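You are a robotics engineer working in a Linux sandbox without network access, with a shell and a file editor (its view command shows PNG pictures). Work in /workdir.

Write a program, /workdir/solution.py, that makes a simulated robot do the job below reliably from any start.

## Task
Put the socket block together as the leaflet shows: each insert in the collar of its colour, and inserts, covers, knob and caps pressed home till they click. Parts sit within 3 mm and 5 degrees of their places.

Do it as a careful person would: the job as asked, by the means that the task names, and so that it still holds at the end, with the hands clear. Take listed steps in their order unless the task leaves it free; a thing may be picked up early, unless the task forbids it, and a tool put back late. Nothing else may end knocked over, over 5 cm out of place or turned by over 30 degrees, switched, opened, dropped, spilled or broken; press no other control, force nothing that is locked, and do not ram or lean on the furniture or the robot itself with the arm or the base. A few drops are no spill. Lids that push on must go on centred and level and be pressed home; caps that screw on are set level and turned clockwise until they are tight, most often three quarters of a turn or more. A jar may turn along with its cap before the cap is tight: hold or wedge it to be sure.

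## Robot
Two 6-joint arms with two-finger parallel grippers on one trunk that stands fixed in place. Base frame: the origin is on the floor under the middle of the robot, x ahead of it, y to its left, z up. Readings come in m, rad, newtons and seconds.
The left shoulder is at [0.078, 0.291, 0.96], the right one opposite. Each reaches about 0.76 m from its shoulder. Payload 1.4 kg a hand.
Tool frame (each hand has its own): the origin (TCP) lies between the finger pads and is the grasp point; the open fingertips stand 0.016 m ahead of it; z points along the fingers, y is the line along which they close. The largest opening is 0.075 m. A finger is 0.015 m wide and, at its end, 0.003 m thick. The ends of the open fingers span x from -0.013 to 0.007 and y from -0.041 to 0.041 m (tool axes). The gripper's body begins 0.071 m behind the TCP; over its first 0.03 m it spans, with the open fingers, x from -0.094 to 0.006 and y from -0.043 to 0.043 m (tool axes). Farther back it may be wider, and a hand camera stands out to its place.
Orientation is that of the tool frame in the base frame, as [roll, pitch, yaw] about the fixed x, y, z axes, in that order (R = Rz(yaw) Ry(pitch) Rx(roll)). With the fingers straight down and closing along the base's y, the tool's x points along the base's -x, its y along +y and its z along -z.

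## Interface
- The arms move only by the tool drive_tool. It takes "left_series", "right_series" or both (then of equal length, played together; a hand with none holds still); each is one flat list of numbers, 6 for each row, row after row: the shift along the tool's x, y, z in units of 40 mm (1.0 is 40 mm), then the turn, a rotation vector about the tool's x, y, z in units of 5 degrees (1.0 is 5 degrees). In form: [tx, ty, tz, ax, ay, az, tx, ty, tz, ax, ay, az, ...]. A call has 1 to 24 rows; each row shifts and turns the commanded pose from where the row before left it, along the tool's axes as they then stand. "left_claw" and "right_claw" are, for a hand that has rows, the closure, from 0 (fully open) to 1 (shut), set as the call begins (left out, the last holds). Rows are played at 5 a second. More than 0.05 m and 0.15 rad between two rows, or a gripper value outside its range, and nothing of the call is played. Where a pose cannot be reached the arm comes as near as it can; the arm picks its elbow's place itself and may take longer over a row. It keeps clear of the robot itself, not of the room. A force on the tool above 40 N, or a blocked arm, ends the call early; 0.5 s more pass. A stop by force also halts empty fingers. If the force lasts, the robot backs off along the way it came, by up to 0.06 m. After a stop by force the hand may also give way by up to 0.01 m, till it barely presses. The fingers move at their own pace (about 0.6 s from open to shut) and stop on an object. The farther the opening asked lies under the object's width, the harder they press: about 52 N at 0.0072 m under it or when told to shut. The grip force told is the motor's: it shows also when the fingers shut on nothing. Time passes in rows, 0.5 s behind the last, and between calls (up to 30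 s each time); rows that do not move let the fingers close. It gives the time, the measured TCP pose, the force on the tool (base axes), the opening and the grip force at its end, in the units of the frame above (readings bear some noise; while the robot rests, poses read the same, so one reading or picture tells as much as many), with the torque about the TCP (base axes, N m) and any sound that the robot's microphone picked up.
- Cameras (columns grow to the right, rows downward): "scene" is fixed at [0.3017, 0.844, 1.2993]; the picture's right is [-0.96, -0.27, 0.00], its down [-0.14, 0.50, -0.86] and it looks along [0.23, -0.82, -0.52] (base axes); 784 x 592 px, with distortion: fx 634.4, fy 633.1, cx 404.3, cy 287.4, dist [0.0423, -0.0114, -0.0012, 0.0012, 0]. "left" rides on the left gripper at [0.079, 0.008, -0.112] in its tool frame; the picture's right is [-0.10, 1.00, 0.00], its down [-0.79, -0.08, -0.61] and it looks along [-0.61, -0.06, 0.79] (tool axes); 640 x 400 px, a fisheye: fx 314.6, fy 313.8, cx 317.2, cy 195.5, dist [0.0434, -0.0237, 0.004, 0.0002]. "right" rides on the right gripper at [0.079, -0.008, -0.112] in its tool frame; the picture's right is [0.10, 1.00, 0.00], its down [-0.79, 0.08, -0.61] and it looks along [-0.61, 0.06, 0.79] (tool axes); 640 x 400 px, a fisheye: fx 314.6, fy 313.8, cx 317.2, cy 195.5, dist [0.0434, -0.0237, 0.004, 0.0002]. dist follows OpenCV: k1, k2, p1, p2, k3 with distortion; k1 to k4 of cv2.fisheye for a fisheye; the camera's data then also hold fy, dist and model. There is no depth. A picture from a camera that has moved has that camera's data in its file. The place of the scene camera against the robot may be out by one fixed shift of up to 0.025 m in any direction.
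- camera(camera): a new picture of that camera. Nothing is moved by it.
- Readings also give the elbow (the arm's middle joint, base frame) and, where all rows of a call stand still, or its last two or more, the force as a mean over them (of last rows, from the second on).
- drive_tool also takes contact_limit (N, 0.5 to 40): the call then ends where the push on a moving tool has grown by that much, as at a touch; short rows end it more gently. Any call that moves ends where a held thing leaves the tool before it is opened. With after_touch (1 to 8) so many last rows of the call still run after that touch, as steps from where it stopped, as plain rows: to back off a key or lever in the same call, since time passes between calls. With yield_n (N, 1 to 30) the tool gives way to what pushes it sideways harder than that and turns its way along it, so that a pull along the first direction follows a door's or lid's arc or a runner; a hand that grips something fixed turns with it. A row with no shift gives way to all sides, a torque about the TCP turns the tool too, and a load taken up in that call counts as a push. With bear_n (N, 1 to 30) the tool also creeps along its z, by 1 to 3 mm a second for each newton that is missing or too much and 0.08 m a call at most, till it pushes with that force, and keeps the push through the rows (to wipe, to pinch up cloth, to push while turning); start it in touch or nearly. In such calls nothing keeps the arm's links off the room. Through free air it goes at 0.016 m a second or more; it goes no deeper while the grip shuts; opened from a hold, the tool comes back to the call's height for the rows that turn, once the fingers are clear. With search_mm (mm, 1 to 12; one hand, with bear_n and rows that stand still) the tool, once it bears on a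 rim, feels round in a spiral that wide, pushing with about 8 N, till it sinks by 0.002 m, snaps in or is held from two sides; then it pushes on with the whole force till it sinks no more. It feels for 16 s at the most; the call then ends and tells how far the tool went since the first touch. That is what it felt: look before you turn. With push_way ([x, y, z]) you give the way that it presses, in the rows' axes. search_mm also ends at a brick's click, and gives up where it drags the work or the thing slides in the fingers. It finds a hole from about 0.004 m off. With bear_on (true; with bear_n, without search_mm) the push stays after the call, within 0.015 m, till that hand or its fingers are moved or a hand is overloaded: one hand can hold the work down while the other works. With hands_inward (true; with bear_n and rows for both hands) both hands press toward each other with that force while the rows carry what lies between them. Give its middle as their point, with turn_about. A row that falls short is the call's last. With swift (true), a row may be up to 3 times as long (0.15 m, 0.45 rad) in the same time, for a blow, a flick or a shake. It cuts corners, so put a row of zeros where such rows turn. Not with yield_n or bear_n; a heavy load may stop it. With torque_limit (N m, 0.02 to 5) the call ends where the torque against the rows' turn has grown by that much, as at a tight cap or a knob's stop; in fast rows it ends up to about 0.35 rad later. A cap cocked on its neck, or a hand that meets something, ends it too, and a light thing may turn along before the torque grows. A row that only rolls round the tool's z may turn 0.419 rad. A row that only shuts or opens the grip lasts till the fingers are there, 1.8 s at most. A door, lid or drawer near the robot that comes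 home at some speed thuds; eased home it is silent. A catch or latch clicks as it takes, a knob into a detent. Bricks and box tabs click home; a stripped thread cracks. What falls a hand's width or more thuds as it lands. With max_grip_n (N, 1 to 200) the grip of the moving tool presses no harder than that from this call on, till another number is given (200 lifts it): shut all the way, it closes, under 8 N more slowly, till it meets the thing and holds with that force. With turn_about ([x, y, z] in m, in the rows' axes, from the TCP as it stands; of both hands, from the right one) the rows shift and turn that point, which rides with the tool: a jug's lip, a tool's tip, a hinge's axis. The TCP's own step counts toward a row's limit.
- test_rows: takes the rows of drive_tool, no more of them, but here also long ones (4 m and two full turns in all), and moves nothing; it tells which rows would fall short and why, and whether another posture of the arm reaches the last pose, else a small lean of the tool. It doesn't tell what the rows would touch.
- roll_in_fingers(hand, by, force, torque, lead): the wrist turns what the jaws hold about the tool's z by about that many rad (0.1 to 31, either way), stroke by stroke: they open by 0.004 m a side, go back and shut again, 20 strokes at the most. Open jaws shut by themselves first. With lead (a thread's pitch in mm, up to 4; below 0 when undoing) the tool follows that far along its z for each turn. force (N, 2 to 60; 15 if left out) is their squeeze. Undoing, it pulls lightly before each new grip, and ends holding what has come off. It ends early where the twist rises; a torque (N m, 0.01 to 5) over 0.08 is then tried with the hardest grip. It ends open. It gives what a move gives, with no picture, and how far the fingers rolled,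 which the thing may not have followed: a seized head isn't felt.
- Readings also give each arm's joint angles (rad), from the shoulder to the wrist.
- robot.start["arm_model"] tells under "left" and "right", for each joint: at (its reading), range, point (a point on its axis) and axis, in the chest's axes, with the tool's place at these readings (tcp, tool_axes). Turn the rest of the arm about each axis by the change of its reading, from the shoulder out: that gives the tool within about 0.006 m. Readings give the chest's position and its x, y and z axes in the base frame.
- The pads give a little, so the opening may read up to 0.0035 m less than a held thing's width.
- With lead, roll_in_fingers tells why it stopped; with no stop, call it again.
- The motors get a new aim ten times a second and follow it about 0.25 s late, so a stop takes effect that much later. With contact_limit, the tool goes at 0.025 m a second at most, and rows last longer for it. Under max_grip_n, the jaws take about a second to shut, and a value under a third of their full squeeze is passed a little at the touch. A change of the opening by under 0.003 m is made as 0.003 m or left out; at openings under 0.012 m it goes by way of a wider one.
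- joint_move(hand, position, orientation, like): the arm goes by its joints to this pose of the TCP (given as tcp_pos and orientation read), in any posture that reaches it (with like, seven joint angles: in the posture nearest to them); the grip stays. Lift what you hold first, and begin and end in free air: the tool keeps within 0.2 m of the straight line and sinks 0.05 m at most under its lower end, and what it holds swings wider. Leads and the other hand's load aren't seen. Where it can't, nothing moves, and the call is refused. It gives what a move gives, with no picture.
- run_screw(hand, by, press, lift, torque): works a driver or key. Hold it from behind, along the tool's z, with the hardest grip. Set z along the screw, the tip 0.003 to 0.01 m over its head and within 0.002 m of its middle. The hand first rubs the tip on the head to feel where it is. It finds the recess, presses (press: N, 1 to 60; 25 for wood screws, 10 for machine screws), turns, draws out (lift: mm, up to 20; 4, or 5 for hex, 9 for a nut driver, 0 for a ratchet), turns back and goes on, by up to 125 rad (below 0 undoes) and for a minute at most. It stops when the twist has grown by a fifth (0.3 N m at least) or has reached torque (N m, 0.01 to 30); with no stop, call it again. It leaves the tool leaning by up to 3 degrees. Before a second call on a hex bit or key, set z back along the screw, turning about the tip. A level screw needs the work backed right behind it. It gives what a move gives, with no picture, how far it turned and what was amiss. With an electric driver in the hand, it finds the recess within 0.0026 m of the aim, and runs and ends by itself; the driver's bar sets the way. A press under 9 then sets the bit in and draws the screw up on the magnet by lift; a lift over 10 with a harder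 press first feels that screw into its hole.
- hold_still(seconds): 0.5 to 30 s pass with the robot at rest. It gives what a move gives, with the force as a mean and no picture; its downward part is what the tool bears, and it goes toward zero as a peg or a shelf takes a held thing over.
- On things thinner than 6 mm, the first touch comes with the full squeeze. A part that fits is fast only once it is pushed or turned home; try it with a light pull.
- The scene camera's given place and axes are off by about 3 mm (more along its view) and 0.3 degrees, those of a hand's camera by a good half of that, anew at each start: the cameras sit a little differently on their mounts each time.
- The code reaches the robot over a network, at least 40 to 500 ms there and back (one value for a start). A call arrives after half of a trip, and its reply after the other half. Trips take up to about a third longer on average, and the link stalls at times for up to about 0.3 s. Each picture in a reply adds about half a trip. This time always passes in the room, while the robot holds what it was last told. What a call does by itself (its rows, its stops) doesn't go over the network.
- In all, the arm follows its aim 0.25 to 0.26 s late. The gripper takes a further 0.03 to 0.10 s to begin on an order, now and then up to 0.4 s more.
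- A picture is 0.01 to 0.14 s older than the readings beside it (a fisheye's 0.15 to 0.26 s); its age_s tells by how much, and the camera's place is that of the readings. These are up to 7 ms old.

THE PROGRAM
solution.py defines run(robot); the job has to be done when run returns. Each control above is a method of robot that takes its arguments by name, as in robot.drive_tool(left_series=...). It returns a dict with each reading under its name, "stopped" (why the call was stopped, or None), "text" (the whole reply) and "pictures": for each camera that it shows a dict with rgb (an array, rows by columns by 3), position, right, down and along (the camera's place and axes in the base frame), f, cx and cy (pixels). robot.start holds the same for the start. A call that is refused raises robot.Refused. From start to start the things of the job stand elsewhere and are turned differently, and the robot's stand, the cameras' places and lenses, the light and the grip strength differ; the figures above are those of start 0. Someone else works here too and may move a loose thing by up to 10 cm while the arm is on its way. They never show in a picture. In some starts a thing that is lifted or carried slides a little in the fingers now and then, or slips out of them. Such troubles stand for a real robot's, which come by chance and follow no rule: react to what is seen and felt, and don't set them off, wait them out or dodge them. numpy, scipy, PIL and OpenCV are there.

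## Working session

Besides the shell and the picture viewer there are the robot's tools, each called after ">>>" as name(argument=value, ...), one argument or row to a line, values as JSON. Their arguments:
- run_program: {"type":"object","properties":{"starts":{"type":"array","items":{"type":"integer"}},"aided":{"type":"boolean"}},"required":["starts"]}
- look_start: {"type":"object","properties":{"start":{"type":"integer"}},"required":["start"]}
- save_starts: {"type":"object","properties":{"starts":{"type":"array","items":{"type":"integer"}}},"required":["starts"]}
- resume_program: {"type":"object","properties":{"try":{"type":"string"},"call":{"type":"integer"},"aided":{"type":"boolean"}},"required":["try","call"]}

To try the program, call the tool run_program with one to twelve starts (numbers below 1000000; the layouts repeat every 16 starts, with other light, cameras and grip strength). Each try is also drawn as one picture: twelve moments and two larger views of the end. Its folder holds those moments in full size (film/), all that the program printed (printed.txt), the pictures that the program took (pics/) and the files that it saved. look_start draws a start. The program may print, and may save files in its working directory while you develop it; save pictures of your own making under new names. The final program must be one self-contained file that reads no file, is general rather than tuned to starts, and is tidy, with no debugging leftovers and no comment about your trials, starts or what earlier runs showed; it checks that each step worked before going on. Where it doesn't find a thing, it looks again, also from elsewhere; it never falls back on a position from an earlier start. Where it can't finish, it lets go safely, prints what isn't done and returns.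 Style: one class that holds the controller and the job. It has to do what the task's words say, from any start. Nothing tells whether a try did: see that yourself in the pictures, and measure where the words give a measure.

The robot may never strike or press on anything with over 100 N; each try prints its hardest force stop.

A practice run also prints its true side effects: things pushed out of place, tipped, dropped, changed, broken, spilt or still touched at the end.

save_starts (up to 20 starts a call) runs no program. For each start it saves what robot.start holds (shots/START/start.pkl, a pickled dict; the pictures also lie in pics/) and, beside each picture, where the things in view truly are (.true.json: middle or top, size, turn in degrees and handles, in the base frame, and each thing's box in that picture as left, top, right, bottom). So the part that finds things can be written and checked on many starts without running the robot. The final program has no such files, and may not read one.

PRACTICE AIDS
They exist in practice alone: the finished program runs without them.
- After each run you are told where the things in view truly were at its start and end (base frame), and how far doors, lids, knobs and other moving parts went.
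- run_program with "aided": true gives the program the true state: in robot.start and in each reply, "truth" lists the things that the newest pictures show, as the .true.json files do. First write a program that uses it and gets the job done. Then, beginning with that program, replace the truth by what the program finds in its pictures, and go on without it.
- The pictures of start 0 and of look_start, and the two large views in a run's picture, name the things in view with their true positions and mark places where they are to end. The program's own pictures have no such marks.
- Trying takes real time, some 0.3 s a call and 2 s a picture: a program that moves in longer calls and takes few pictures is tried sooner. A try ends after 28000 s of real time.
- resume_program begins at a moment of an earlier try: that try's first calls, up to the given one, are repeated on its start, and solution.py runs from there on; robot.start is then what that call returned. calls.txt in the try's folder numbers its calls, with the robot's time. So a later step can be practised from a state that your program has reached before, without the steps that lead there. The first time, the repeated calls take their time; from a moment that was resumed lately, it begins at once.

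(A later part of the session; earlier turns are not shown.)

```bash
cd /workdir && cat src/p3_find.py src/p4_arm.py src/p5_plan.py
```

```text
# ---------------------------------------------------------------- finding things by their paint

TABLE_TOP, BOARD_THICK = 0.74, 0.012
CELL = 3 * MM
FIELD = np.stack(np.meshgrid(np.arange(0.16, 0.78, CELL), np.arange(-0.54, 0.58, CELL), [TABLE_TOP]), -1)[:, :, 0]


def paint_shares(view, colours):
    """How well each colour passes for each of the paints, from 0 to 1."""
    r, g, b = np.moveaxis(np.log(colours + 4), -1, 0)
    light, tint = np.log((colours.mean(-1) + 4) / view.level), np.abs(r - b - 0.1)
    margins = [1 + 0 * r, np.minimum(r - g, r - 2 * g + b) - 0.25, b - r - 0.2, np.minimum(-0.25 * light - 0.08, 0.45 - tint),
               np.minimum(0.4 * light - 0.1, 0.25 - tint), g - b - 0.2, np.minimum(light + 0.9, 0.3 - tint),
               np.minimum(r - b - 0.38, 0.55 - r + g)]
    return 0.5 + 0.5 * np.tanh(np.stack(margins, -1) / 0.12)


def in_sight(view, points, screens=()):
    return in_picture(view, pixels(view, points)) & ~ray_hits(view.screens + list(screens), points, view.eye)[0]


def overhead(views, surface, screens=()):
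    """A map of the paints on a surface over the field, as the views show it on average."""
    total, weights = 0, 0.1
    for view in views:
        shows = cv2.resize(in_sight(view, surface[::3, ::3], screens).astype(np.float32), surface.shape[1::-1]) > 0.99
        weight = (shows * np.minimum(0.35 / np.linalg.norm(surface - view.eye, axis=-1), 1) ** 3)[..., None]
        total, weights = total + weight * paint_shares(view, sample(view.soft, pixels(view, surface))), weights + weight
    usual = np.median((total / weights)[weights[..., 0] > 0.3], axis=0) if np.max(weights) > 0.3 else 0
    return ((total + 0.1 * usual) / weights).astype(np.float32)


def likely_places(paints, shape, count, allowed=True):
    """The cells of a map where a patch of the shape's paint has about its outline, best first, each with its yaw."""
    radius = np.linalg.norm(shape.half[:2])
    smear = 0.3 * shape.half[2]
    reach = np.arange(-int(radius / CELL) - 8, int(radius / CELL) + 9) * CELL
    cells = np.stack(np.meshgrid(reach, reach, [-0.01]), -1)[:, :, 0]
    inner, between, outer = (ray_hits(shape.solids, cells, 100 * EZ, grow)[0] for grow in (smear, 2 * smear, 2 * smear + 9 * MM))
    ring = outer & ~between
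    stencil = (inner / inner.sum() - ring / max(ring.sum(), inner.sum())).astype(np.float32)
    yaws = np.arange(0, 180, min(0.012 / radius / DEG, 30))
    turns = [cv2.getRotationMatrix2D((len(reach) // 2,) * 2, -yaw, 1) for yaw in yaws]
    fits = np.array([cv2.filter2D(paints[..., shape.paint[0]], -1, cv2.warpAffine(stencil, turn, stencil.shape))
                     for turn in turns])
    best = fits.max(0) * allowed
    places = []
    while len(places) < count and best.max() > 0.06:
        cell = np.unravel_index(best.argmax(), best.shape)
        places.append((cell, yaws[fits[:, cell[0], cell[1]].argmax()]))
        best[np.linalg.norm(FIELD - FIELD[cell], axis=-1) < max(radius, 0.025)] = 0
    return places


def box_guesses(view):
    """Poses of the box that put its red and blue collars on patches of those colours."""
    surface = FIELD + (BOARD_THICK + COLLAR_TOP * MM) * EZ
    paints, patches = overhead([view], surface), []
    for paint in (RED, BLUE):
        stats = cv2.connectedComponentsWithStats((paints[..., paint] > 0.3).astype(np.uint8))[2][1:]
        patches.append([surface[y + high // 2, x + wide // 2] for x, y, wide, high, area in stats if area > 10])
    return [pose((red + blue) / 2, swing(EX, unit(blue - red))) @ pose(-COLLAR_TOP * MM * EZ)
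            for red, blue in itertools.product(*patches) if abs(np.linalg.norm(blue - red) - 2 * PITCH * MM) < 0.025]


def paint_match(view, shape, poses, screens=()):
    """For each pose, how well the picture has the shape's paint at its spots."""
    eye = eye_in(view, poses)
    h, i = np.nonzero(np.sum(unit(eye[:, None] - shape.spot_at) * shape.spot_face, -1) > 0.2)
    points = turned(poses, h, shape.spot_at[i]) + poses[h, :3, 3]
    shows = in_sight(view, points, screens) & ~ray_hits(shape.solids, shape.spot_at[i], eye[h], -0.25 * MM)[0]
    shaded = (shape.paint[0] == WHITE) & (turned(poses, h, shape.spot_face[i])[:, 2] < 0.7)
    shares = paint_shares(view, sample(view.fine, pixels(view, points)))
    right = np.where(shaded, shares[:, GREY], shares[:, shape.paint[0]])
    return np.bincount(h, shows * right, len(poses)) / (np.bincount(h, shows, len(poses)) + 0.2)


def evidence(view, thing, shape, poses, screens=()):
    """For each pose, how much of the picture speaks for the thing lying so, and the most that could."""
    shares, counts = support([view], shape, poses, screens)
    lean = np.max([poses[:, 2, :3] @ rest[2, :3] for rest in thing.rests], axis=0)
    usual = 1 - 0.05 * (1 - poses[:, 2, 2]) - 0.08 * np.minimum((1 - lean) / 0.03, 1)
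    return counts * (shares - 0.3) / 0.7 * np.sqrt(paint_match(view, shape, poses, screens)) * usual, counts


def resting(shape, turn, spot):
    """The pose of a shape that lies turned this way with its middle over a spot of the floor."""
    middle = turn[:3, :3] @ shape.middle
    return moved(turn, spot - [middle[0], middle[1], (shape.points @ turn[2, :3]).min()])


def lies(part, spot, yaw):
    """The ways in which a part may lie over a spot."""
    if len(part.rests) == 1:
        return resting(part.shape, spin(EZ, yaw), spot + 0.008 * EZ)[None]
    return np.array([resting(part.shape, spin(EZ, yaw + more) @ rest, spot) for rest in part.rests
                     for more in range(0, 1 if part.round and rest[2, 2] ** 2 > 0.5 else 180, 30)])


def centre(thing, p):
    return p[:3, :3] @ thing.shape.middle + p[:3, 3]


def jostled(shape, poses, count, shift, degrees):
    """Each pose as it is and, `count` in all, shifted and tilted at random about the shape's middle."""
    out = np.repeat(poses, count, 0)
    noise = np.random.default_rng(len(out)).normal(size=(len(out), 6)) * np.r_[shift, shift, shift / 2, [degrees * DEG] * 3]
    noise[::count] = 0
    middles = carry(out, shape.middle[None])[:, 0] + noise[:, :3]
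    out[:, :3, :3] = Rotation.from_rotvec(noise[:, 3:]).as_matrix() @ out[:, :3, :3]
    out[:, :3, 3] = middles - out[:, :3, :3] @ shape.middle
    return out


def search(view, thing, first, screens):
    """The few best poses of a thing in a view, each of another lie, from guesses that may be well out."""
    shape, tie = thing.rough, ties(np.array([15, 15, 4]) * MM, 12 * DEG)
    kept, guesses = np.zeros((0, 4, 4)), jostled(shape, first, 2, 6 * MM, 0)
    for wide in (True, False, False):
        poses = np.vstack([kept, fit([view], shape, guesses, (14, 12, 9, 5, 3) if wide else (8, 5, 3, 3), tie, screens)])
        poses = poses[np.argsort(-evidence(view, thing, shape, poses, screens)[0])]
        kept = []
        while len(poses) and len(kept) < 4:
            kept.append(poses[0])
            alike = np.einsum("hij,tij->ht", poses[:, :3, :3], (poses[0] @ thing.turns)[:, :3, :3]).max(1)
            poses = poses[alike < 1 + 2 * np.cos(25 * DEG)]
        kept = np.array(kept)
        guesses = jostled(shape, kept, 6, 3 * MM, 9)
        if wide:
            shift = (centre(thing, kept[0]) - centre(thing, first[0])) * [1, 1, 0]
            overturned = [kept[0] @ pose(shape.middle) @ spin(EZ, yaw) @ rest @ pose(-shape.middle)
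                          for rest in thing.rests for yaw in (0, 90)]
            guesses = np.vstack([guesses, pose(shift) @ first, overturned])
    return kept


def refit(view, thing, poses, screens):
    """Each of the poses, found elsewhere, as this view shows it best."""
    tie = ties(6 * MM, 4 * DEG)
    tries = fit([view], thing.rough, jostled(thing.rough, poses, 5, 3 * MM, 0), (6, 4, 3), tie, screens)
    best = evidence(view, thing, thing.rough, tries, screens)[0].reshape(len(poses), -1).argmax(1)
    return fit([view], thing.shape, tries[5 * np.arange(len(poses)) + best], (3, 2), tie, screens)


def recognise(views, thing, guesses, screens=()):
    """The pose near the guesses that the nearest views bear out best, with the evidence for it and its score."""
    spots = carry(guesses[0], thing.rough.spot_at)
    worth = np.array([in_sight(view, spots, screens).mean() ** 3 / np.linalg.norm(spots.mean(0) - view.eye) for view in views])
    chosen = [views[k] for k in np.argsort(-worth)[:3] if worth[k] >= 0.25 * worth.max()]
    poses = np.vstack([search(view, thing, guesses, screens) for view in chosen[:2]])
    fits = np.array([refit(view, thing, poses, screens) for view in chosen])
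    gains, counts = np.swapaxes([evidence(view, thing, thing.shape, p, screens) for view, p in zip(chosen, fits)], 0, 1)
    sunk = carry(guesses, thing.shape.points)[..., 2].min() - carry(fits, thing.shape.points)[..., 2].min(-1)
    gains *= 1 - np.clip((sunk - 3 * MM) / 0.02, 0, 0.4)
    k = gains.sum(0).argmax()
    weights = np.maximum(gains[:, k], 1) ** 2
    middle = np.average(carry(fits[:, k], thing.shape.middle[None])[:, 0], 0, weights)
    turn = Rotation.from_matrix(fits[:, k, :3, :3]).mean(weights).as_matrix()
    return Record(pose=pose(middle - turn @ thing.shape.middle, turn), gain=gains[:, k].mean(), eye=chosen[0].eye,
                  score=gains[:, k].sum() / (counts[:, k].sum() + 1))


# ---------------------------------------------------------------- the arm and the hand

SHOULDER_OUT, UPPER_ARM, FOREARM, WRIST = 0.02, 0.264, np.array([0.245, 0, 0.06]), 0.074
TCP_FROM_WRIST = np.array([0.044, 0, 0.1663])
JOINT_LOW = np.array([-2.5, -1.53, 0.6, -1.53, -1.53, -2.05])
JOINT_HIGH = np.array([2.5, 2.05, 3.05, 1.53, 1.53, 2.05])
STIFFNESS = np.array([80.0, 80, 80, 10, 10, 10])  # N m per rad that a joint's command leads it by
DRAG = np.array([0.22, 0.7, 0.45, 0.4, 0.38, 0.35]) * DEG  # what a moving joint trails its command by
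BACKLASH = np.array([0.3, 0, 0, 0, 0, 0]) * DEG
JOINT_DOUBT = np.array([0.6, 0.7, 0.8, 2.5, 1.5, 2.5]) * DEG  # how far a joint's reading may be out
FOOTING_TILT, FOOTING_DOUBT = np.array([0, -1.2, 0]) * DEG, np.array([0.4, 0.4, 0.2]) * DEG
LEAST_BEND = JOINT_LOW[2] - np.arctan2(FOREARM[2], FOREARM[0])  # a straighter elbow can snap through
STRETCH = (UPPER_ARM + np.linalg.norm(FOREARM)) * np.cos(LEAST_BEND / 2)
FULL_OPENING = 0.075
# Sections of a finger in mm: z, x of its flared edge, thickness. Its straight edge is at x = 7.
FINGER = np.array([[16, -8, 3], [8, -11, 3.5], [0, -14, 5], [-12, -19, 7.5], [-25, -26, 10], [-37, -36, 14],
                   [-48, -49, 17], [-58, -67, 21], [-68, -94, 24]], float)
CAMERA_AT = np.array([0.079, 0, -0.112])
CLEAR_SIGHT = unit(np.array([-0.36, 0, 0.93]))  # a way from the camera that the fingers are not in


def about(axis, angles):
    return Rotation.from_rotvec(np.multiply.outer(angles, axis)).as_matrix()


def chain(root, q):
    """For an arm that stands at pose `root` with joint angles q (one set or many): the tool's pose, and each
    joint's point and axis."""
    q = np.asarray(q, float)
    base = root[:3, :3] @ about(EZ, q[..., 0])
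    upper = base @ about(EY, q[..., 1])
    fore = upper @ about(EY, q[..., 2] - np.pi / 2)
    link = fore @ about(EY, q[..., 3])
    hand = link @ about(EZ, q[..., 4]) @ rot(EY * np.pi / 2) @ about(EZ, q[..., 5])
    shoulder = root[:3, 3] + SHOULDER_OUT * base[..., 0]
    elbow = shoulder + UPPER_ARM * upper[..., 2]
    cuff = elbow + fore @ FOREARM
    wrist = cuff + WRIST * link[..., 0]
    tool = np.broadcast_to(np.eye(4), q.shape[:-1] + (4, 4)).copy()
    tool[..., :3, :3], tool[..., :3, 3] = hand, wrist + hand @ TCP_FROM_WRIST
    points = np.stack([root[:3, 3] + 0 * wrist, shoulder, elbow, cuff, wrist, wrist], -2)
    return tool, points, np.stack([base[..., 2]] + [base[..., 1]] * 3 + [link[..., 2], hand[..., 2]], -2)


def jacobian(root, q, point):
    _, points, axes = chain(root, q)
    return np.vstack([np.cross(axes, point - points).T, axes.T])


def solve_joints(root, tool):
    """Joint angles for tool poses (as near as the arm gets), and the room left to its limits in metres."""
    tool = inv(root) @ tool
    hand = tool[..., :3, :3]
    wrist = tool[..., :3, 3] - hand @ TCP_FROM_WRIST
    q = np.zeros(tool.shape[:-2] + (6,))
    q[..., 0] = np.arctan2(wrist[..., 1], wrist[..., 0])
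    local = np.swapaxes(about(EZ, q[..., 0]), -1, -2) @ hand
    pitch = np.arctan2(-local[..., 2, 2], local[..., 0, 2])
    q[..., 4] = np.arcsin(np.clip(local[..., 1, 2], -1, 1))
    q[..., 5] = np.arctan2(local[..., 1, 0], local[..., 1, 1])
    out = np.hypot(wrist[..., 0], wrist[..., 1]) - SHOULDER_OUT - WRIST * np.cos(pitch)
    up = wrist[..., 2] + WRIST * np.sin(pitch)
    span, fore = np.hypot(out, up), np.linalg.norm(FOREARM)
    bend = np.arccos(np.clip((span ** 2 - UPPER_ARM ** 2 - fore ** 2) / (2 * UPPER_ARM * fore), -1, np.cos(LEAST_BEND)))
    q[..., 1] = np.arctan2(out, up) - np.arctan2(fore * np.sin(bend), UPPER_ARM + fore * np.cos(bend))
    q[..., 2] = bend + np.arctan2(FOREARM[2], FOREARM[0])
    q[..., 3] = pitch - q[..., 1] - q[..., 2] + np.pi / 2
    limits = np.minimum(q - JOINT_LOW, JOINT_HIGH - q)[..., [0, 1, 3, 4, 5]].min(-1)
    return np.clip(q, JOINT_LOW, JOINT_HIGH), np.minimum(STRETCH - span, 0.15 * limits)


def finger_points(opening, sections):
    """Points on the skin of the two fingers, in the tool's frame."""
    return [np.array([[x, side * (opening / 2 / MM + y), z] for z, flare, thick in sections
                      for x in np.linspace(7, flare, 3 if z > -20 else 5) for y in (0, thick)]) * MM for side in (-1, 1)]


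def hand_points(opening, spare=0.0):
    """Points on the whole hand: body, motor, the camera on its stalk, and the fingers as they open by `spare` more."""
    body = [[x, y, z] for x in (-96, -68, -40, -13, 14) for y in (-48, -24, 0, 24, 48) for z in (-70, -95)]
    motor = [[-44 + 34 * np.cos(a), 34 * np.sin(a), z] for a in np.arange(8) * np.pi / 4 for z in (-125, -160)]
    camera = [[86 + x, y, -121 + z] for x, z in ((19, 0), (-19, 0), (0, 19), (0, -19), (13, 13)) for y in (-22, 0, 22)]
    stalk = [[x, y, -117] for x in (15, 35, 55) for y in (-10, 10)]
    spread = np.clip(FULL_OPENING - opening, 0, spare) / 2 / MM
    hull = np.c_[FINGER[:, 0], np.interp(FINGER[:, 0], (-54, 16), (-94, -8)), FINGER[:, 2] + spread]
    return np.vstack(finger_points(opening, hull) + [np.array(body + motor + camera + stalk) * MM])


def hand_screens(opening):
    """Convex solids, in the tool's frame, that cover the hand where its camera sees it."""
    solids = [hull_planes(f) for rows in (FINGER[:5], FINGER[4:]) for f in finger_points(opening + 2 * MM, rows)]
    return placed(solids + [hull_planes(oblong(110, 110, -66, -41), oblong(110, 110, -130, -41))], np.eye(4), 1.2 * MM)


def finger_outline():
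    """The edges of the open fingers that stand out against the table in the hand's own camera."""
    heights = (12, 6, 0, -8, -16, -25, -34, -42)
    thick, flare = (2.5, 3.6, 4.7, 6.0, 8.1, 12.0, 15.7, 19.1), (-8.1, -13.5, -18.6, -23.5, -28.5, -34.1)
    pieces = dots([CAMERA_AT], EZ, PLAIN) + solid(oblong(1, 1, -200), oblong(1, 1, -201))
    for side in (-1, 1):
        for line in (np.array([[7, side * (37.5 + y), z] for y, z in zip(thick, heights)]) * MM,
                     np.array([[x, side * 37.5, z] for x, z in zip(flare, heights)]) * MM):
            pieces += [edge(a, b, EX, EX, PLAIN) for a, b in zip(line, line[1:])]
    shape = make_shape(2, pieces)
    shape.middle = CAMERA_AT
    return shape


def camera_mount(picture, tool):
    """Where a hand's camera truly sits in the tool's frame, from how it sees the open fingers; and how sure that is."""
    told = inv(tool) @ camera_pose(picture)
    view, shape = mount_view(make_view(picture), told), finger_outline()
    guesses = [pose(np.array(shift) * MM) for shift in itertools.product((-2.5, 0, 2.5), repeat=3)]
    poses = fit([view], shape, guesses, (8, 6, 4, 3, 2, 2), ties(4 * MM, 0.15 * DEG))
    scores = support([view], shape, poses)[0]
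    return inv(poses[scores.argmax()]) @ told, scores.max()


def hand_turn(heading, lean):
    """The tool's axes with the fingers down, leant forward by `lean` and facing `heading` (degrees)."""
    return rot(EZ * heading * DEG) @ rot(-EY * lean * DEG) @ np.diag([-1.0, 1, -1])


# ---------------------------------------------------------------- keeping clear

TRAVEL_FLOOR = TABLE_TOP + 0.085


def crate(p, middle, half):
    """An obstacle: a box with these half sizes round `middle` in the frame of pose p."""
    return inv(p @ pose(middle)), np.asarray(half, float)


def outside(points, obstacle):
    """How far each point lies outside an obstacle; below zero within it."""
    frame, half = obstacle
    out = np.abs(points @ frame[:3, :3].T + frame[:3, 3]) - half
    return np.linalg.norm(np.maximum(out, 0), axis=-1) + np.minimum(out.max(-1), 0)


def clearance(points, crates, floor=TABLE_TOP):
    """The least distance from each set of points (last but one axis) to the floor and the obstacles."""
    sets = points.reshape(-1, *points.shape[-2:])
    least, middles = sets[..., 2].min(-1) - floor, sets.mean(1)
    radii = np.linalg.norm(sets - middles[:, None], axis=-1).max(1)
    for obstacle in crates:
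        k = np.flatnonzero(outside(middles, obstacle) - radii < np.minimum(least, 0.03))
        least[k] = np.minimum(least[k], outside(sets[k], obstacle).min(-1))
    return least.reshape(points.shape[:-2])


def own_body(side):
    """The slab that the arms stand on, its mast, and the other arm where it waits."""
    return [crate(np.eye(4), (0.05, 0, 0.84), (0.135, 0.44, 0.045)), crate(np.eye(4), (0, 0, 1.2), (0.08, 0.06, 0.4)),
            crate(np.eye(4), (0.2, -0.47 * side, 1.1), (0.22, 0.17, 0.17)),
            crate(np.eye(4), (0.06, 0.3 * side, 0.95), (0.075, 0.06, 0.1))]


# ---------------------------------------------------------------- the parts, and ways to hold them

PAD = np.array([-0.5, 0, 8.5]) * MM  # middle of a finger's 15 mm square end, in the tool's frame
TIP = np.array([7, 0, 16]) * MM  # the fingers' lowest edge when the hand leans forward
WIDE = 0.016  # how much wider than a loose part the fingers open round it
SIDE_RESTS = [spin(EX, 90), spin(EX, -90)]
END_RESTS = [spin(EY, 90), spin(EY, -90)]
UPRIGHT, UPSIDE_DOWN = np.eye(4), spin(EX, 180)


def make_grips(holds, setback):
    """Tool poses in a part's frame. A hold is (heading, x, z, width, fitting), in degrees and mm.

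    A hold for fitting keeps the fingers above z; any other has their ends centred there and comes from all round.
    A hand that leans far, to reach far, takes hold nearer by `setback`.
    """
    rows = []
    for heading, x, z, width, fitting in holds:
        for back, lean in itertools.product((0, 180), range(-40, 61, 5) if fitting else range(-180, 180, 10)):
            rise = 7.5 * (abs(np.cos(lean * DEG)) + abs(np.sin(lean * DEG))) * fitting
            place = (x, 0, z + rise) + hand_turn(heading + back, 0)[:, 0] * np.interp(lean, (25, 40), (0, setback))
            rows.append((pose(place * MM, hand_turn(heading + back, lean)) @ pose(-PAD), width * MM, fitting))
    tools, widths, fitting = map(np.array, zip(*rows))
    return Record(tool=tools, width=widths, fitting=fitting)


def make_thing(name, pieces, step=1.5, **facts):
    return Record(name=name, pieces=pieces, shape=make_shape(step, pieces), rough=make_shape(2.5 * step, pieces),
                  pose=None, **facts)


def make_part(name, pieces, seats, turns, holds, rests, joint, press, looks=None, setback=0):
    """A loose part; lengths in mm. `seats` are its places (x, z) on the box, and it fits them in `turns` turns.

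    It looks the same from above in `looks` turns, if those are more. `press` is the height on it where the fingertips push it home, and how far apart they stand for that.
    """
    turns, looks = (np.array([spin(EZ, 360 * k / count) for k in range(count)]) for count in (turns, looks or turns))
    return make_thing(name, pieces, seats=[pose((x * MM, 0, z * MM)) for x, z in seats], turns=turns, looks=looks,
                      grips=make_grips(holds, setback), rests=[UPRIGHT] + rests, joint=joint, press=np.array(press) * MM,
                      round=len(turns) > 4, seat=None, taken_from=None, done=False, misses=0, presses=0)


def make_joint(entry, depth, lip=(0, 0), slope=(0, 0), offset=(0, 0), askew=8.0, spare=6.0, leeway=0.0, clicks=True):
    """How a part meets the box, in mm and degrees.

    It meets the rim `entry` over its seat and is safely in at `depth` under that, less any `leeway` while the fingers
    are in the way. Its corner at `lip` (x, y) goes in first, tilted by `slope` and set back by `offset` (inward for a
    peg; outward, below zero, for what goes over one). The fingers have `spare` room to let go of it.
    """
    return Record(entry=entry * MM, depth=depth * MM, lip=np.array(lip) * MM, slope=np.array(slope) * DEG,
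                  offset=np.array(offset) * MM, askew=askew * DEG, spare=spare * MM, leeway=leeway * MM, clicks=clicks)


def make_parts():
    """The parts in the order in which they go on."""
    parts, all_rests = [], SIDE_RESTS + END_RESTS + [UPSIDE_DOWN]
    for name, paint, x in (("socket", DARK, 0), ("switch", RED, -PITCH), ("timer", BLUE, PITCH)):
        holds = [(90, 0, 19, 46, True), (0, 0, 19, 40, True), (90, 0, 20, 46, False), (0, 0, 20, 40, False)]
        parts.append(make_part(name + " insert", insert_pieces(paint), [(x, 19)], 2, holds, all_rests,
                               make_joint(32, 14, (23, 20), (5.5, 6), (3.5, 3.5)), (43, 20)))
    parts.append(make_part("frame", frame_pieces(), [(0, BOX_TOP)], 2, [(90, 35.5, 3, 18, True)], [],
                           make_joint(4, 4, askew=3, spare=2.2, leeway=1.6, clicks=False), (7, 66), setback=15))
    for name, pieces, x, height in (("socket", socket_cover_pieces(), 0, 20.5), ("switch", switch_cover_pieces(), -PITCH, 16),
                                    ("timer", timer_cover_pieces(), PITCH, 14.1)):
        holds = [(heading, 0, z, 56, fitting) for heading in (90, 0) for z, fitting in ((4, True), (4, False), (11, False))]
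        parts.append(make_part(name + " cover", pieces, [(x, 54)], 2, holds, all_rests,
                               make_joint(8, 7, (19, 15), (3, 4), (-2, -2)), (height, 44), 4 if name == "timer" else 2))
    parts.append(make_part("knob", knob_pieces(), [(PITCH, 68.1)], 12, 
                           [(90, 0, 3.5, 27, True), (90, 0, 4.5, 27, False), (90, 0, 12, 27, False)],
                           SIDE_RESTS + [UPSIDE_DOWN], make_joint(9.9, 8), (17, 6)))
    for _ in range(2):
        parts.append(make_part("cap", cap_pieces(), [(-HOLE_X, 37), (HOLE_X, 37)], 12,
                               [(90, 0, 10.5, 23.5, True), (90, 0, 9.5, 23.5, False), (90, 0, 15, 23.5, False)], SIDE_RESTS + [UPSIDE_DOWN],
                               make_joint(10, 8), (22, 6)))
    return parts


def way_up(tools):
    """The way nearest to straight up that slides the fingers off what lies between them."""
    return unit(EZ - tools[..., :3, 1] * tools[..., 2:3, 1])


def hand_costs(arm, tools, crates, opening, spare=0.0, slack=0.0):
    """How awkward each tool pose is for the arm, or infinity where it cannot be had even with some slack."""
    raised = tools.copy()
    raised[:, :3, 3] += 0.03 * way_up(tools)
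    room = np.minimum(solve_joints(arm.root, tools)[1], solve_joints(arm.root, raised)[1])
    costs, k = np.full(len(tools), np.inf), np.flatnonzero(room + slack > MM)
    if len(k):
        points = hand_points(opening, spare)
        tip = points[:, 2] > -0.02
        near, far = (clearance(carry(tools[k], points[which]), crates + own_body(arm.side)) for which in (tip, ~tip))
        cost = (0.6 * (1 + tools[k, 2, 2]) + 1.5 * np.exp(-room[k] / 0.012) + 2 * tools[k, 2, 1] ** 2
                + 2 * np.exp(-np.abs(far) / 0.008) + 0.5 * np.exp(-np.abs(near) / 0.002)
                + 2 * np.maximum(0.7 + tools[k, 2, 2], 0))
        for blocked in arm.blocked:
            cost += 3 * np.exp(-np.sum(((tools[k] - blocked) / [0.6, 0.6, 0.6, 0.03]) ** 2, axis=(1, 2)))
        costs[k] = np.where((near + slack > 0.5 * MM) & (far + slack > 4 * MM), cost, np.inf)
    return costs


def grip_costs(arms, part, poses, crates, spare, slack, usable=True):
    """For each pose of a part, and each arm and grip: its cost, and which of the part's like turns is best for it."""
    grips, variants = part.grips, (np.array(poses)[:, None] @ part.turns).reshape(-1, 4, 4)
    costs = np.full((len(variants), len(arms), len(grips.tool)), np.inf)
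    level = np.abs(variants[:, 2, :3] @ grips.tool[:, :3, 1].T) < 0.62
    from_above = variants[:, 2, :3] @ grips.tool[:, :3, 2].T < -0.5
    for width in np.unique(grips.width):
        n, g = np.nonzero(level & from_above & usable & (grips.width == width))
        for a, arm in enumerate(arms if len(n) else []):
            costs[n, a, g] = hand_costs(arm, variants[n] @ grips.tool[g], crates, width, spare, slack)
    costs = costs.reshape(len(poses), len(part.turns), -1)
    return costs.min(1), costs.argmin(1)
```

```bash
cd /workdir && cat src/p60_job.py src/dev_base.py src/z_main.py; cat rep.py; cat t27.py; cat par.sh
```

```text
# ---------------------------------------------------------------- the controller and the job

# Places of the left tool to look over the work from (x, y, z, heading, lean); the right one's are mirrored.
SURVEY = [(0.28, 0.06, 0.97, -15, 15), (0.36, 0.03, 0.97, -30, 15), (0.44, 0.24, 0.93, -45, 15),
          (0.48, 0.42, 0.93, -75, 15), (0.36, 0.36, 0.93, -90, -15), (0.32, 0.30, 0.97, 5, 15)]


class SocketBlockJob:
    """Finds the parts with the hand cameras and fits them one by one, steering by sight against the box."""

    def __init__(self, robot):
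        self.robot = robot
        self.arms = []
        for name, side in zip(HANDS, (1, -1)):
            points = np.array(robot.start["arm_model"][name]["point"]) + robot.start["chest position"]
            root = pose(np.r_[points[0, :2], points[1, 2]])
            self.arms.append(Record(name=name, side=side, told_root=root, root=root, offset=np.zeros(6), sag=np.zeros(6),
                                    way=np.zeros(6), blocked=[], slack=0.0, part=None))
        self.clicks = self.pops = self.surveys = 0
        self.note(robot.start)
        for arm in self.arms:
            arm.sent, arm.parked, arm.adrift = arm.read.copy(), False, True
            arm.mount = camera_mount(robot.start["pictures"][arm.name], arm.read_tool)[0]
        self.box, self.board = make_thing("box", box_pieces(), 3), make_thing("board", board_pieces(), 12)
        self.parts = make_parts()

    # ------------------------------------------------------------ moving

    def note(self, reply):
        """Takes over the readings of a reply."""
        self.reply = reply
        heard = " ".join(line for line in reply["text"].splitlines() if line.startswith("heard"))
        self.clicks, self.pops = self.clicks + heard.count("snap"), self.pops + heard.count("pop")
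        for arm in self.arms:
            turn = Rotation.from_euler("xyz", reply[arm.name + "_orientation"]).as_matrix()
            arm.read_tool = pose(reply[arm.name + "_tcp_pos"], turn)
            arm.read = solve_joints(arm.told_root, arm.read_tool)[0]
            arm.q = arm.read + arm.offset
            arm.tool = chain(arm.root, arm.q)[0]
            arm.opening = reply[arm.name + "_grip_width"]
            arm.force = np.array(reply[arm.name + "_contact_force"])

    def play(self, arm, path, opening=None, pace=1.0, rest=0, free=True, **options):
        """Commands the joints along a path. Tells whether it was played to its end."""
        joints = [arm.sent]
        for q in path:
            start, goal = joints[-1], q - arm.offset
            for count in itertools.count(max(1, int(np.abs(goal - start).max() / (0.14 * pace)))):
                steps = np.linspace(start, goal, count + 1)
                tools = chain(arm.root, steps)[0]
                if (np.array([gap(a, b) for a, b in zip(tools, tools[1:])]) < pace * np.array([0.045, 0.14])).all():
                    break
            joints += list(steps[1:])
        joints += joints[-1:] * rest
        tools = chain(arm.root, np.array(joints))[0]
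        rows = [np.r_[step[:3, 3] / 0.04, rotvec(step) / (5 * DEG)] for step in map(np.matmul, map(inv, tools), tools[1:])]
        if opening is not None:
            options[arm.name + "_claw"] = float(np.clip(1 - opening / FULL_OPENING, 0, 1))
        for first in range(0, len(rows), 24):
            series = {arm.name + "_series": np.ravel(rows[first:first + 24]).tolist()}
            self.note(self.robot.drive_tool(**series, **options))
            arm.sent = joints[min(first + 24, len(rows))]
            halted = self.reply["stopped"] or arm.name + " hand out of reach" in self.reply["text"]
            if halted:
                arm.sent, arm.adrift = arm.read.copy(), True
            if arm.part and arm.opening < 4 * MM:
                part, arm.part = arm.part, None
                part.pose = resting(part.shape, pose(turn=(arm.tool @ arm.hold)[:3, :3]), self.under(arm.tool[:3, 3], True))
                raise RuntimeError("it slipped out of the fingers")
            if halted:
                return False
        if free:
            arm.sent = arm.read + np.clip(arm.sent - arm.read, -2.5 * DEG, 2.5 * DEG)
        return True

    def retake(self, arm):
        """After a stop the robot's command is not known exactly: sets it outright, in free air."""
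        if arm.adrift:
            goal = solve_joints(arm.told_root, moved(arm.read_tool, 0.01 * EZ))[0]
            tool = chain(arm.told_root, goal)[0]
            try:
                self.note(self.robot.joint_move(hand=arm.name, position=tool[:3, 3].tolist(),
                                                orientation=Rotation.from_matrix(tool[:3, :3]).as_euler("xyz").tolist()))
                arm.sent, arm.adrift = goal, False
            except self.robot.Refused:
                log('retake refused')  #D
                pass

    def outline(self, arm, opening=None):
        """Points on the hand and on what it holds, in the tool's frame."""
        hand = hand_points(max(arm.opening, opening or 0))
        return np.vstack([hand, carry(arm.hold, arm.part.shape.points)]) if arm.part else hand

    def route(self, arm, goal, opening=None):
        """Joint waypoints to the goal: up clear of the parts, across, and down."""
        points = self.outline(arm, opening)
        crates = own_body(arm.side) + ([] if self.box.pose is None else [crate(self.box.pose, (0, 0, 0.05), (0.16, 0.055, 0.05))])
        ends = chain(arm.root, np.array([arm.q, goal]))[0]
        if gap(*ends)[0] < 0.025 and gap(*ends)[1] < 12 * DEG:
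            return [goal]
        home = solve_joints(arm.root, pose((0.38, 0.24 * arm.side, 0.95), hand_turn(0, 10)))[0]
        best = None
        for extra, via in itertools.product((0, 0.02, 0.04, 0.07, 0.11), ([], [home])):
            lifts = np.maximum(TRAVEL_FLOOR + 0.003 + extra - carry(ends, points)[..., 2].min(-1), 0)
            up, down = (solve_joints(arm.root, np.array([moved(end, EZ * lift * k) for k in (0.5, 1)]))[0]
                        for end, lift in zip(ends, lifts))
            cross = [up[1]] + via + [down[1]]
            steps = np.vstack([np.linspace(a, b, 14) for a, b in zip(cross, cross[1:])])
            room = clearance(carry(chain(arm.root, steps)[0], points), crates, TRAVEL_FLOOR).min()
            cost = extra + 0.09 * len(via) - 20 * min(room, 0)
            if best is None or cost < best[0]:
                best = cost, (list(up) if lifts[0] else []) + via + (list(down[::-1]) if lifts[1] else []) + [goal]
        return best[1]

    def go(self, arm, tool, opening=None):
        for _ in range(3):
            self.retake(arm)
            if self.play(arm, self.route(arm, solve_joints(arm.root, tool)[0], opening), opening, rest=1):
                return
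        raise RuntimeError(f"the {arm.name} arm is held up")

    def park(self, arm):
        if not arm.parked:
            self.go(arm, pose((0.27, 0.45 * arm.side, 0.97), hand_turn(25 * arm.side, 5)))
            arm.parked = True

    def travel(self, arm, tool, opening=None):
        """Takes the tool to a pose in free air, with the other arm out of the way."""
        for other in self.arms:
            if other is not arm:
                self.park(other)
        arm.parked = False
        self.go(arm, tool, opening)

    def land(self, arm, tool, up=EZ, free=True):
        """Comes down to a pose with every joint under way, so that the friction of each can be allowed for. The joints
        keep to the ways they last landed in, where they can, so that their backlash is the same as in the last picture."""
        goal = solve_joints(arm.root, tool)[0]
        turns = np.array(list(itertools.product((-3, -1.5, 0, 1.5, 3), repeat=3)))
        starts = np.array([moved(tool, 0.014 * up) @ pose(PAD, rot(turn * DEG)) @ pose(-PAD) for turn in turns])
        runs = goal - solve_joints(arm.root, starts)[0]
        shares = np.clip(runs / (2 * DRAG + BACKLASH), -1, 1)
        run = runs[np.argmax((np.abs(shares) + shares * arm.way) @ [2, 1, 1, 1, 1, 0.3] - 0.05 * np.abs(turns).sum(1))]
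        arm.way, drag = np.sign(run), np.sign(run) * DRAG
        path = [-run - drag] * 2 + [drag - share * run for share in (1, 0.7, 0.4, 0.15, 0)]
        self.play(arm, goal + arm.sag + np.array(path), free=False)
        if free:
            arm.sag = np.clip(arm.sag + goal - arm.q - 0.4 * np.clip(goal - arm.q, -2 * DRAG, 2 * DRAG), -4 * DRAG, 4 * DRAG)
        return ((tool - arm.tool) @ np.r_[PAD, 1])[:3]

    def bearing(self, arm, tool, force, point):
        """The joint commands that make the soft arm, held at this pose, push with a force through a point."""
        q = solve_joints(arm.root, tool)[0]
        return q + arm.sag + jacobian(arm.root, q, point)[:3].T @ force / STIFFNESS

    def ease(self, arm, goal, rows, **options):
        """Takes the joint commands evenly to a goal, whatever the hand is up against."""
        return self.play(arm, np.linspace(arm.sent + arm.offset, goal, rows + 1)[1:], free=False, **options)

    def rise(self, arm, shift):
        """Takes the push off the hand and draws it straight away."""
        tools = np.array([moved(arm.tool, share * shift) for share in (0, 0.2, 0.45, 0.7, 1)])
        path = solve_joints(arm.root, tools)[0]
        lead = np.clip(3 * (path[-1] - path[0]) / 4, -DRAG, DRAG)
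        self.play(arm, path + arm.sag + lead, rest=1)
        self.retake(arm)


import pickle, time
np.set_printoptions(precision=1, suppress=True, linewidth=200, floatmode='fixed')
LOG = open('dev.log', 'w')
def log(*a): print(*a, file=LOG, flush=True)
TN={'frame':'cover frame','knob':'timer knob','cap':'blanking cap'}
class Spy:
    """Wraps the robot: keeps every picture with the readings and truth beside it."""
    def __init__(s, robot):
        s.r = robot; s.start = robot.start; s.Refused = robot.Refused; s.last = robot.start; s.shots = []; s.tag = ''; s.n = 0; s.now = None
    def drive_tool(s, **k):
        s.n += 1; r = s.last = s.r.drive_tool(**k)
        s.tell(r); return r
    def joint_move(s, **k):
        s.n += 1; r = s.last = s.r.joint_move(**k); s.tell(r); return r
    def tell(s, r):
        extra = [l for l in r['text'].split('\n') if not l.startswith(('left_', 'right_', 't:', 'chest', 'left joints', 'right joints', 'stops so far'))]
        if extra or r['stopped']: log('   call', s.n, [e[:110] for e in extra])
    def camera(s, camera):
        s.n += 1; r = s.r.camera(camera=camera); p = dict(r['pictures'][camera]); s.now = r.get('truth')
        p['rgb'] = cv2.imencode('.png', p['rgb'])[1]
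        s.shots.append(dict(n=s.n, tag=s.tag, hand=camera, pic=p, read={k: v for k, v in s.last.items() if k.startswith(camera + '_') or k == 't'}, truth=r.get('truth')))
        return r
    def save(s):
        pickle.dump(({k: v for k, v in s.start.items() if k != 'pictures'}, s.shots), open('shots.pkl', 'wb'))
def show(J,v,*items):
    if not hasattr(J.robot,'shots'): return
    J.robot.shots[-1].setdefault('extra',[]).append(dict(cam=pose(v.eye,v.axes),poses=[it[1] for it in items],tool=[a.tool for a in J.arms],
        dots=[pixels(v,carry(p,shape.at[showing_edges(v,shape,p[None],screens)[1]])) for shape,p,screens in items],screens=[it[2] for it in items],box=J.box.pose))
    log('   pic',J.robot.n)
def verify(J,part,p):
    c=[t for t in (J.robot.now or []) if t['name']==TN.get(part.name,part.name)]
    if c:
        m=centre(part,p); t=min(c,key=lambda t:np.linalg.norm(m-t['centre']))
        log('      truth',(m-t['centre'])*1000,'tilt',round(np.degrees(np.arccos(np.clip(p[2,2],-1,1)))),t['tilt'],'yaw',round((np.degrees(np.arctan2(p[1,0],p[0,0]))-t['yaw']+90)%180-90))
def checkpoint(J):
    log('   cp', J.robot.n, 't', J.reply['t'], 'cpu', round(time.process_time()))
    keep=('pose','seat','taken_from','done','misses','presses','clicks')
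    pickle.dump(dict(arms=[{**vars(a),'part':a.part and [p is a.part for p in J.parts].index(True)} for a in J.arms],parts=[{k:v for k,v in vars(p).items() if k in keep} for p in J.parts],
        box=J.box.pose,board=J.board.pose,clicks=J.clicks,surveys=J.surveys,upright=J.upright),open(f'cp_{J.robot.n}.pkl','wb'))
def restore(r,path):
    S=pickle.load(open(path,'rb')); J=SocketBlockJob.__new__(SocketBlockJob); J.robot=r; r.n=int(path.split('_')[-1][:-4])
    J.parts=make_parts(); pieces=box_pieces()
    for p,d in zip(J.parts,S['parts']):
        vars(p).update(d)
        if p.done: pieces+=shifted(p.pieces,p.seat[:3,3])
    J.arms=[Record(**{**d,'part':None if d['part'] is None else J.parts[d['part']]}) for d in S['arms']]
    for a in J.arms: vars(a).setdefault('way',np.zeros(6)); vars(a).setdefault('blocked',[]); vars(a).setdefault('slack',0)
    J.upright=S.get('upright',S['box'][:3,2])
    J.box,J.board=make_thing('box',pieces,3),make_thing('board',board_pieces(),12); J.box.pose,J.board.pose,J.surveys=S['box'],S['board'],S['surveys']; J.clicks=J.pops=0
    if 'left_tcp_pos' in r.start: J.note(r.start)
    J.clicks=S['clicks']
    return J
RESUME=None
def run(robot):
    r=Spy(robot)
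    try:
        if RESUME is None: J=SocketBlockJob(r); J.run()
        else:
            J=restore(r,RESUME)
            if 'experiment' in globals(): return experiment(J)
            for p in [p for p in J.parts if not p.done][:RESUME_PARTS]: J.put_on(p)
            J.finish()
        log('END',[p.name for p in J.parts if not p.done],r.n,J.reply['t'])
    finally: r.save()


def run(robot):
    SocketBlockJob(robot).run()
"""Replays of full runs: job from a checkpoint, views of recorded pictures."""
from off import *
import re
TN={'frame':'cover frame','knob':'timer knob','cap':'blanking cap'}
_d=open('/workdir/src/dev_base.py').read(); exec(_d[_d.index('def restore'):_d.index('RESUME=None')])
class Run:
    def __init__(s,name):
        s.dir=sorted(glob.glob(f'/workdir/runs/{name}'))[0]; s.name=name; s.st,S=load(s.dir); s.S={x.n:x for x in S}
        s.cps=sorted(int(f.split('_')[-1][:-4]) for f in glob.glob(s.dir+'/cp_*.pkl')); s.log=open(s.dir+'/dev.log').read().split('\n')
    def job(s,n):
        return restore(Record(start={}),f'{s.dir}/cp_{max(c for c in s.cps if c<n or c==s.cps[0])}.pkl')
    def view(s,J,n):
        x=s.S[n]; arm=J.arms[HANDS.index(x.hand)]; v=J.aim(make_view(x.pic,arm=arm,read=x.q,opening=x.opening,truth=x.truth,n=n)); arm.tool=v.tool; arm.opening=x.opening
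        return v
    def events(s):
        """(kind, part name, pic number, recorded pose, line)"""
        count={}; kind=None; part=None; out=[]
        for i,l in enumerate(s.log):
            t=l.strip()
            if t.startswith('PART'): part=t[5:].rsplit(' ',1)[0]
            if t.startswith('closed'): out.append(('closed',part,0,None,t))
            for k in ('see held','see box','see part','sits'):
                if t.startswith(k): kind,line=k,(s.log[i-1].strip()+' ' if 'wide held' in s.log[i-1] else '')+t
            if t.startswith('pic '):
                n=int(t[4:]); c=count[n]=count.get(n,-1)+1
                if s.log[i+1].strip().startswith('inspect'): kind,line='inspect',s.log[i+1].strip()
                out.append((kind,part,n,s.S[n].extra[c]['poses'][0],line))
        return out
def tilt(p): return np.degrees(np.arccos(np.clip(p[2,2],-1,1)))
def true_of(v,part,p):
    c=[t for t in v.truth if t['name']==TN.get(part.name,part.name)]
    return min(c,key=lambda t:np.linalg.norm(centre(part,p)-t['centre'])) if c else None
RUNS=[os.path.basename(d) for d in sorted(glob.glob('/workdir/runs/03[2-9]_start*')+glob.glob('/workdir/runs/04*_start*')) if os.path.exists(d+'/cp_28.pkl')]
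from fake import *
def tilt(p): return np.degrees(np.arccos(np.clip(p[2,2],-1,1)))
def judge(p,P,T):
    m=centre(p,P); c=[t for t in T if t['name']==TN.get(p.name,p.name)]; t=min(c,key=lambda t:np.linalg.norm(m-t['centre'])); d=np.linalg.norm(m-t['centre'])
    dy=(np.degrees(np.arctan2(P[1,0],P[0,0]))-t['yaw']+90)%180-90
    if p.name=='timer cover': dy=(dy+45)%90-45
    bad=d>.012 or abs(tilt(P)-t['tilt'])>10 or (len(p.turns)<4 and t['tilt']<40 and abs(dy)>12)
    return bad,f"d{d*1000:.0f} t{tilt(P):.0f}:{t['tilt']} y{dy:.0f}"
if __name__=='__main__':
  for n in map(int,sys.argv[1:]):
    J,V,T=caljob(n); V=[v for v in V if v.tag=='survey']; t1=time.time(); J.finds=[]
    J.find_parts(V,J.parts); o=[]
    for p in J.parts:
        if p.pose is None: o.append(f'[{p.name} MISSING]'); continue
        bad,s=judge(p,p.pose,T); o.append(f'[{p.name} {p.found.score:.2f} {s}]' if bad else f'{p.found.score:.2f}')
    print(n,*o,round(time.time()-t1),flush=True)
    pickle.dump([p.pose for p in J.parts],open(f'v/parts{n}.pkl','wb'))
#!/bin/bash
export OMP_NUM_THREADS=1 OPENBLAS_NUM_THREADS=1
(python3 $1 $(seq 16 23) > /tmp/a.txt 2>&1 &  python3 $1 $(seq 24 31) > /tmp/b.txt 2>&1; wait); cat /tmp/a.txt /tmp/b.txt
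```

```bash
cd /workdir && cat sm.sh pl.sh pv.py pz.py ed.py; cat off.py | head -60; cat fake.py
```

```text
#!/bin/bash
# summary of runs: sm.sh 025
for d in /workdir/runs/$1*; do echo "== $(basename $d): $(grep -h 'PART\|TROUBLE\|END\|goal stage\|stopped\|thud\|refind\|out of reach' $d/dev.log | sed 's/^PART \(..\)[a-z]* *\(.\?\)[a-z]* /\1\2@/; s/ *goal stage.*/stage/; s/TROUBLE /!/; s/^ *call //' | cut -c1-70 | tr '\n' ' ') $(cat $d/printed.txt 2>/dev/null)"; done
#!/bin/bash
# pl.sh rundir-prefix from-pattern nlines [drop]
d=$(ls -d /workdir/runs/$1* | head -1)
grep -v "   cp${4:+\\|$4}" $d/dev.log | grep -A$3 -m1 "$2" | cut -c1-130 | sed 's/\[ */[/g; s/\([^ ]\)  */\1 /g; s/^ *//' | awk '/^pic/{printf " #%s",$2; next}{printf "\n%s",$0}'; echo
# pv.py run n n n ... : pictures with fit dots
from off import *
import glob
st,S=load(sorted(glob.glob('runs/'+sys.argv[1]+'*'))[0])
ims=[]
for a in sys.argv[2:]:
    n=int(a.rstrip('r')); s=[s for s in S if s.n==n][0]
    im=cv2.resize(s.pic['rgb'][:,:,::-1],None,fx=1.2,fy=1.2,interpolation=cv2.INTER_CUBIC); im=(255*(im/255.)**.7).astype(np.uint8)
    for e,col in zip((s.extra or []) if not a.endswith('r') else [],[(0,255,0),(255,0,255),(0,255,255),(255,255,0)]):
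        for d in e['dots']:
            for u in d[::1+len(d)//400]: cv2.circle(im,(int((u[0]+.5)*4.8-2),int((u[1]+.5)*4.8-2)),3,col,-1,cv2.LINE_AA,2)
    im=im[::-1,::-1].copy(); cv2.putText(im,str(n),(5,25),0,.8,(0,0,255),2); ims.append(im)
if len(ims)%2: ims.append(ims[0]*0)
cv2.imwrite('v/s.png',np.vstack([np.hstack(ims[k:k+2]) for k in range(0,len(ims),2)]))
# pz.py run name n n ... : crops round the true place of a thing
from off import *
import glob
st,S=load(sorted(glob.glob('runs/'+sys.argv[1]+'*'))[0]); ims=[]
T=[t for s in S for t in s.truth if t['name']==sys.argv[2]][0]
for s in S:
    if s.n in map(int,sys.argv[3:]):
        v=mount_view(make_view(s.pic),s.cam); t=([t for t in s.truth if t['name']==sys.argv[2]] or [T])[0]; u=pixels(v,np.array(t['centre']))
        im=cv2.resize(s.pic['rgb'][:,:,::-1],None,fx=1.2,fy=1.2,interpolation=cv2.INTER_CUBIC); cv2.circle(im,tuple((u*1.2).astype(int).tolist()),45,(0,255,0),1)
        im=im[::-1,::-1].copy(); cv2.putText(im,str(s.n),(5,25),0,.8,(0,0,255),2); ims.append(im)
if len(ims)%2: ims.append(ims[0]*0)
cv2.imwrite('v/s.png',np.vstack([np.hstack(ims[k:k+2]) for k in range(0,len(ims),2)]))
def sub(f,*pairs):
    f='/workdir/src/'+f; s=open(f).read()
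    for a,b in zip(pairs[::2],pairs[1::2]):
        assert a in s,(f,a); s=s.replace(a,b)
    open(f,'w').write(s)
def between(f,start,end,new):
    f='/workdir/src/'+f; s=open(f).read(); i=s.index(start); j=s.index(end,i) if end else len(s)
    open(f,'w').write(s[:i]+new+s[j:])
from core import *
import pickle,sys,time
np.set_printoptions(precision=2,suppress=True,linewidth=200)
def load(run):
    st,sh=pickle.load(open(run+'/shots.pkl','rb'))
    roots={}
    for n in HANDS:
        p=np.array(st['arm_model'][n]['point'])+st['chest position']; roots[n]=pose(np.r_[p[0,:2],p[1,2]])
    out=[]
    for s in sh:
        h=s['hand']; p=dict(s['pic']); p['rgb']=cv2.imdecode(p['rgb'],1); r=s['read']
        T=pose(r[h+'_tcp_pos'],Rotation.from_euler('xyz',r[h+'_orientation']).as_matrix())
        out.append(Record(hand=h,pic=p,tool=T,q=solve_joints(roots[h],T)[0],root=roots[h],cam=camera_pose(p),opening=r[h+'_grip_width'],tag=s['tag'],truth=s['truth'],read=r,n=s['n'],extra=s.get('extra')))
    return st,out
def view_of(s,off=np.zeros(6)):
    T=chain(s.root,s.q+off)[0]
    return make_view(s.pic,T@inv(s.tool)@s.cam,placed(hand_screens(s.opening),T))
def draw(view,shape,p,im,col=(0,255,0),k=1,screens=()):
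    h,i,_=showing_edges(view,shape,p[None],screens)
    for u in pixels(view,carry(p,shape.at[i])): cv2.circle(im,(int((u[0]+.5)*k*4-2),int((u[1]+.5)*k*4-2)),3,col,-1,cv2.LINE_AA,2)
def big(view,k=1): return cv2.resize(view.rgb[:,:,::-1],None,fx=k,fy=k,interpolation=cv2.INTER_CUBIC)
from devlib import sheet
def shot(S,n):
    s=[s for s in S if s.n==n][0]; e=s.extra[-1]; T=e['tool'][HANDS.index(s.hand)]
    return make_view(s.pic,e['cam'],placed(hand_screens(s.opening),T)),e['poses'],T
def zoom(v,shape,p,size=500,g=.6,dots=True,fill=.6):
    u=pixels(v,carry(p,shape.points)); c=(u.min(0)+u.max(0))/2; r=(u.max(0)-u.min(0)).max()*fill; k=size/(2*r)
    M=np.array([[k,0,size/2-k*c[0]],[0,k,size/2-k*c[1]]]); im=cv2.warpAffine(v.rgb[:,:,::-1],M,(size,size),flags=cv2.INTER_CUBIC); im=(255*(im/255.)**g).astype(np.uint8)
    if dots:
        h,i,_=showing_edges(v,shape,p[None])
        for a in pixels(v,carry(p,shape.at[i])): cv2.circle(im,tuple(((M@np.r_[a,1])*4).astype(int).tolist()),4,(0,255,0),-1,cv2.LINE_AA,2)
    return im
"""A job object fed from stored survey runs."""
from off import *
from tools_truth import truth
TN={'frame':'cover frame','knob':'timer knob','cap':'blanking cap'}
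def tpose(t,h=None): return pose(np.array(t['centre'])-[0,0,(h or t['size'][2])/2],rot(EZ*t['yaw']*DEG))
def job(n):
    run=glob.glob(f'/workdir/runs/02[34]_start{n}')[0]; st,S=load(run); mounts,first=pickle.load(open(run+'/mounts.pkl','rb'))
    st=dict(st); st['pictures']=first; J=SocketBlockJob(Record(start=st))
    V=[J.aim(make_view(s.pic,arm=J.arms[HANDS.index(s.hand)],read=s.q,opening=s.opening,tag=s.tag,truth=s.truth)) for s in S]
    return J,V,truth(n%16)
def caljob(n):
    J,V,T=job(n); A,B,board=pickle.load(open(f'v/cal{n}.pkl','rb'))
    for a,(root,off) in zip(J.arms,A): a.root,a.offset=root,off
    J.box.pose=B; J.board.pose=board; J.note(J.reply)
    return J,[J.aim(v) for v in V],T
```

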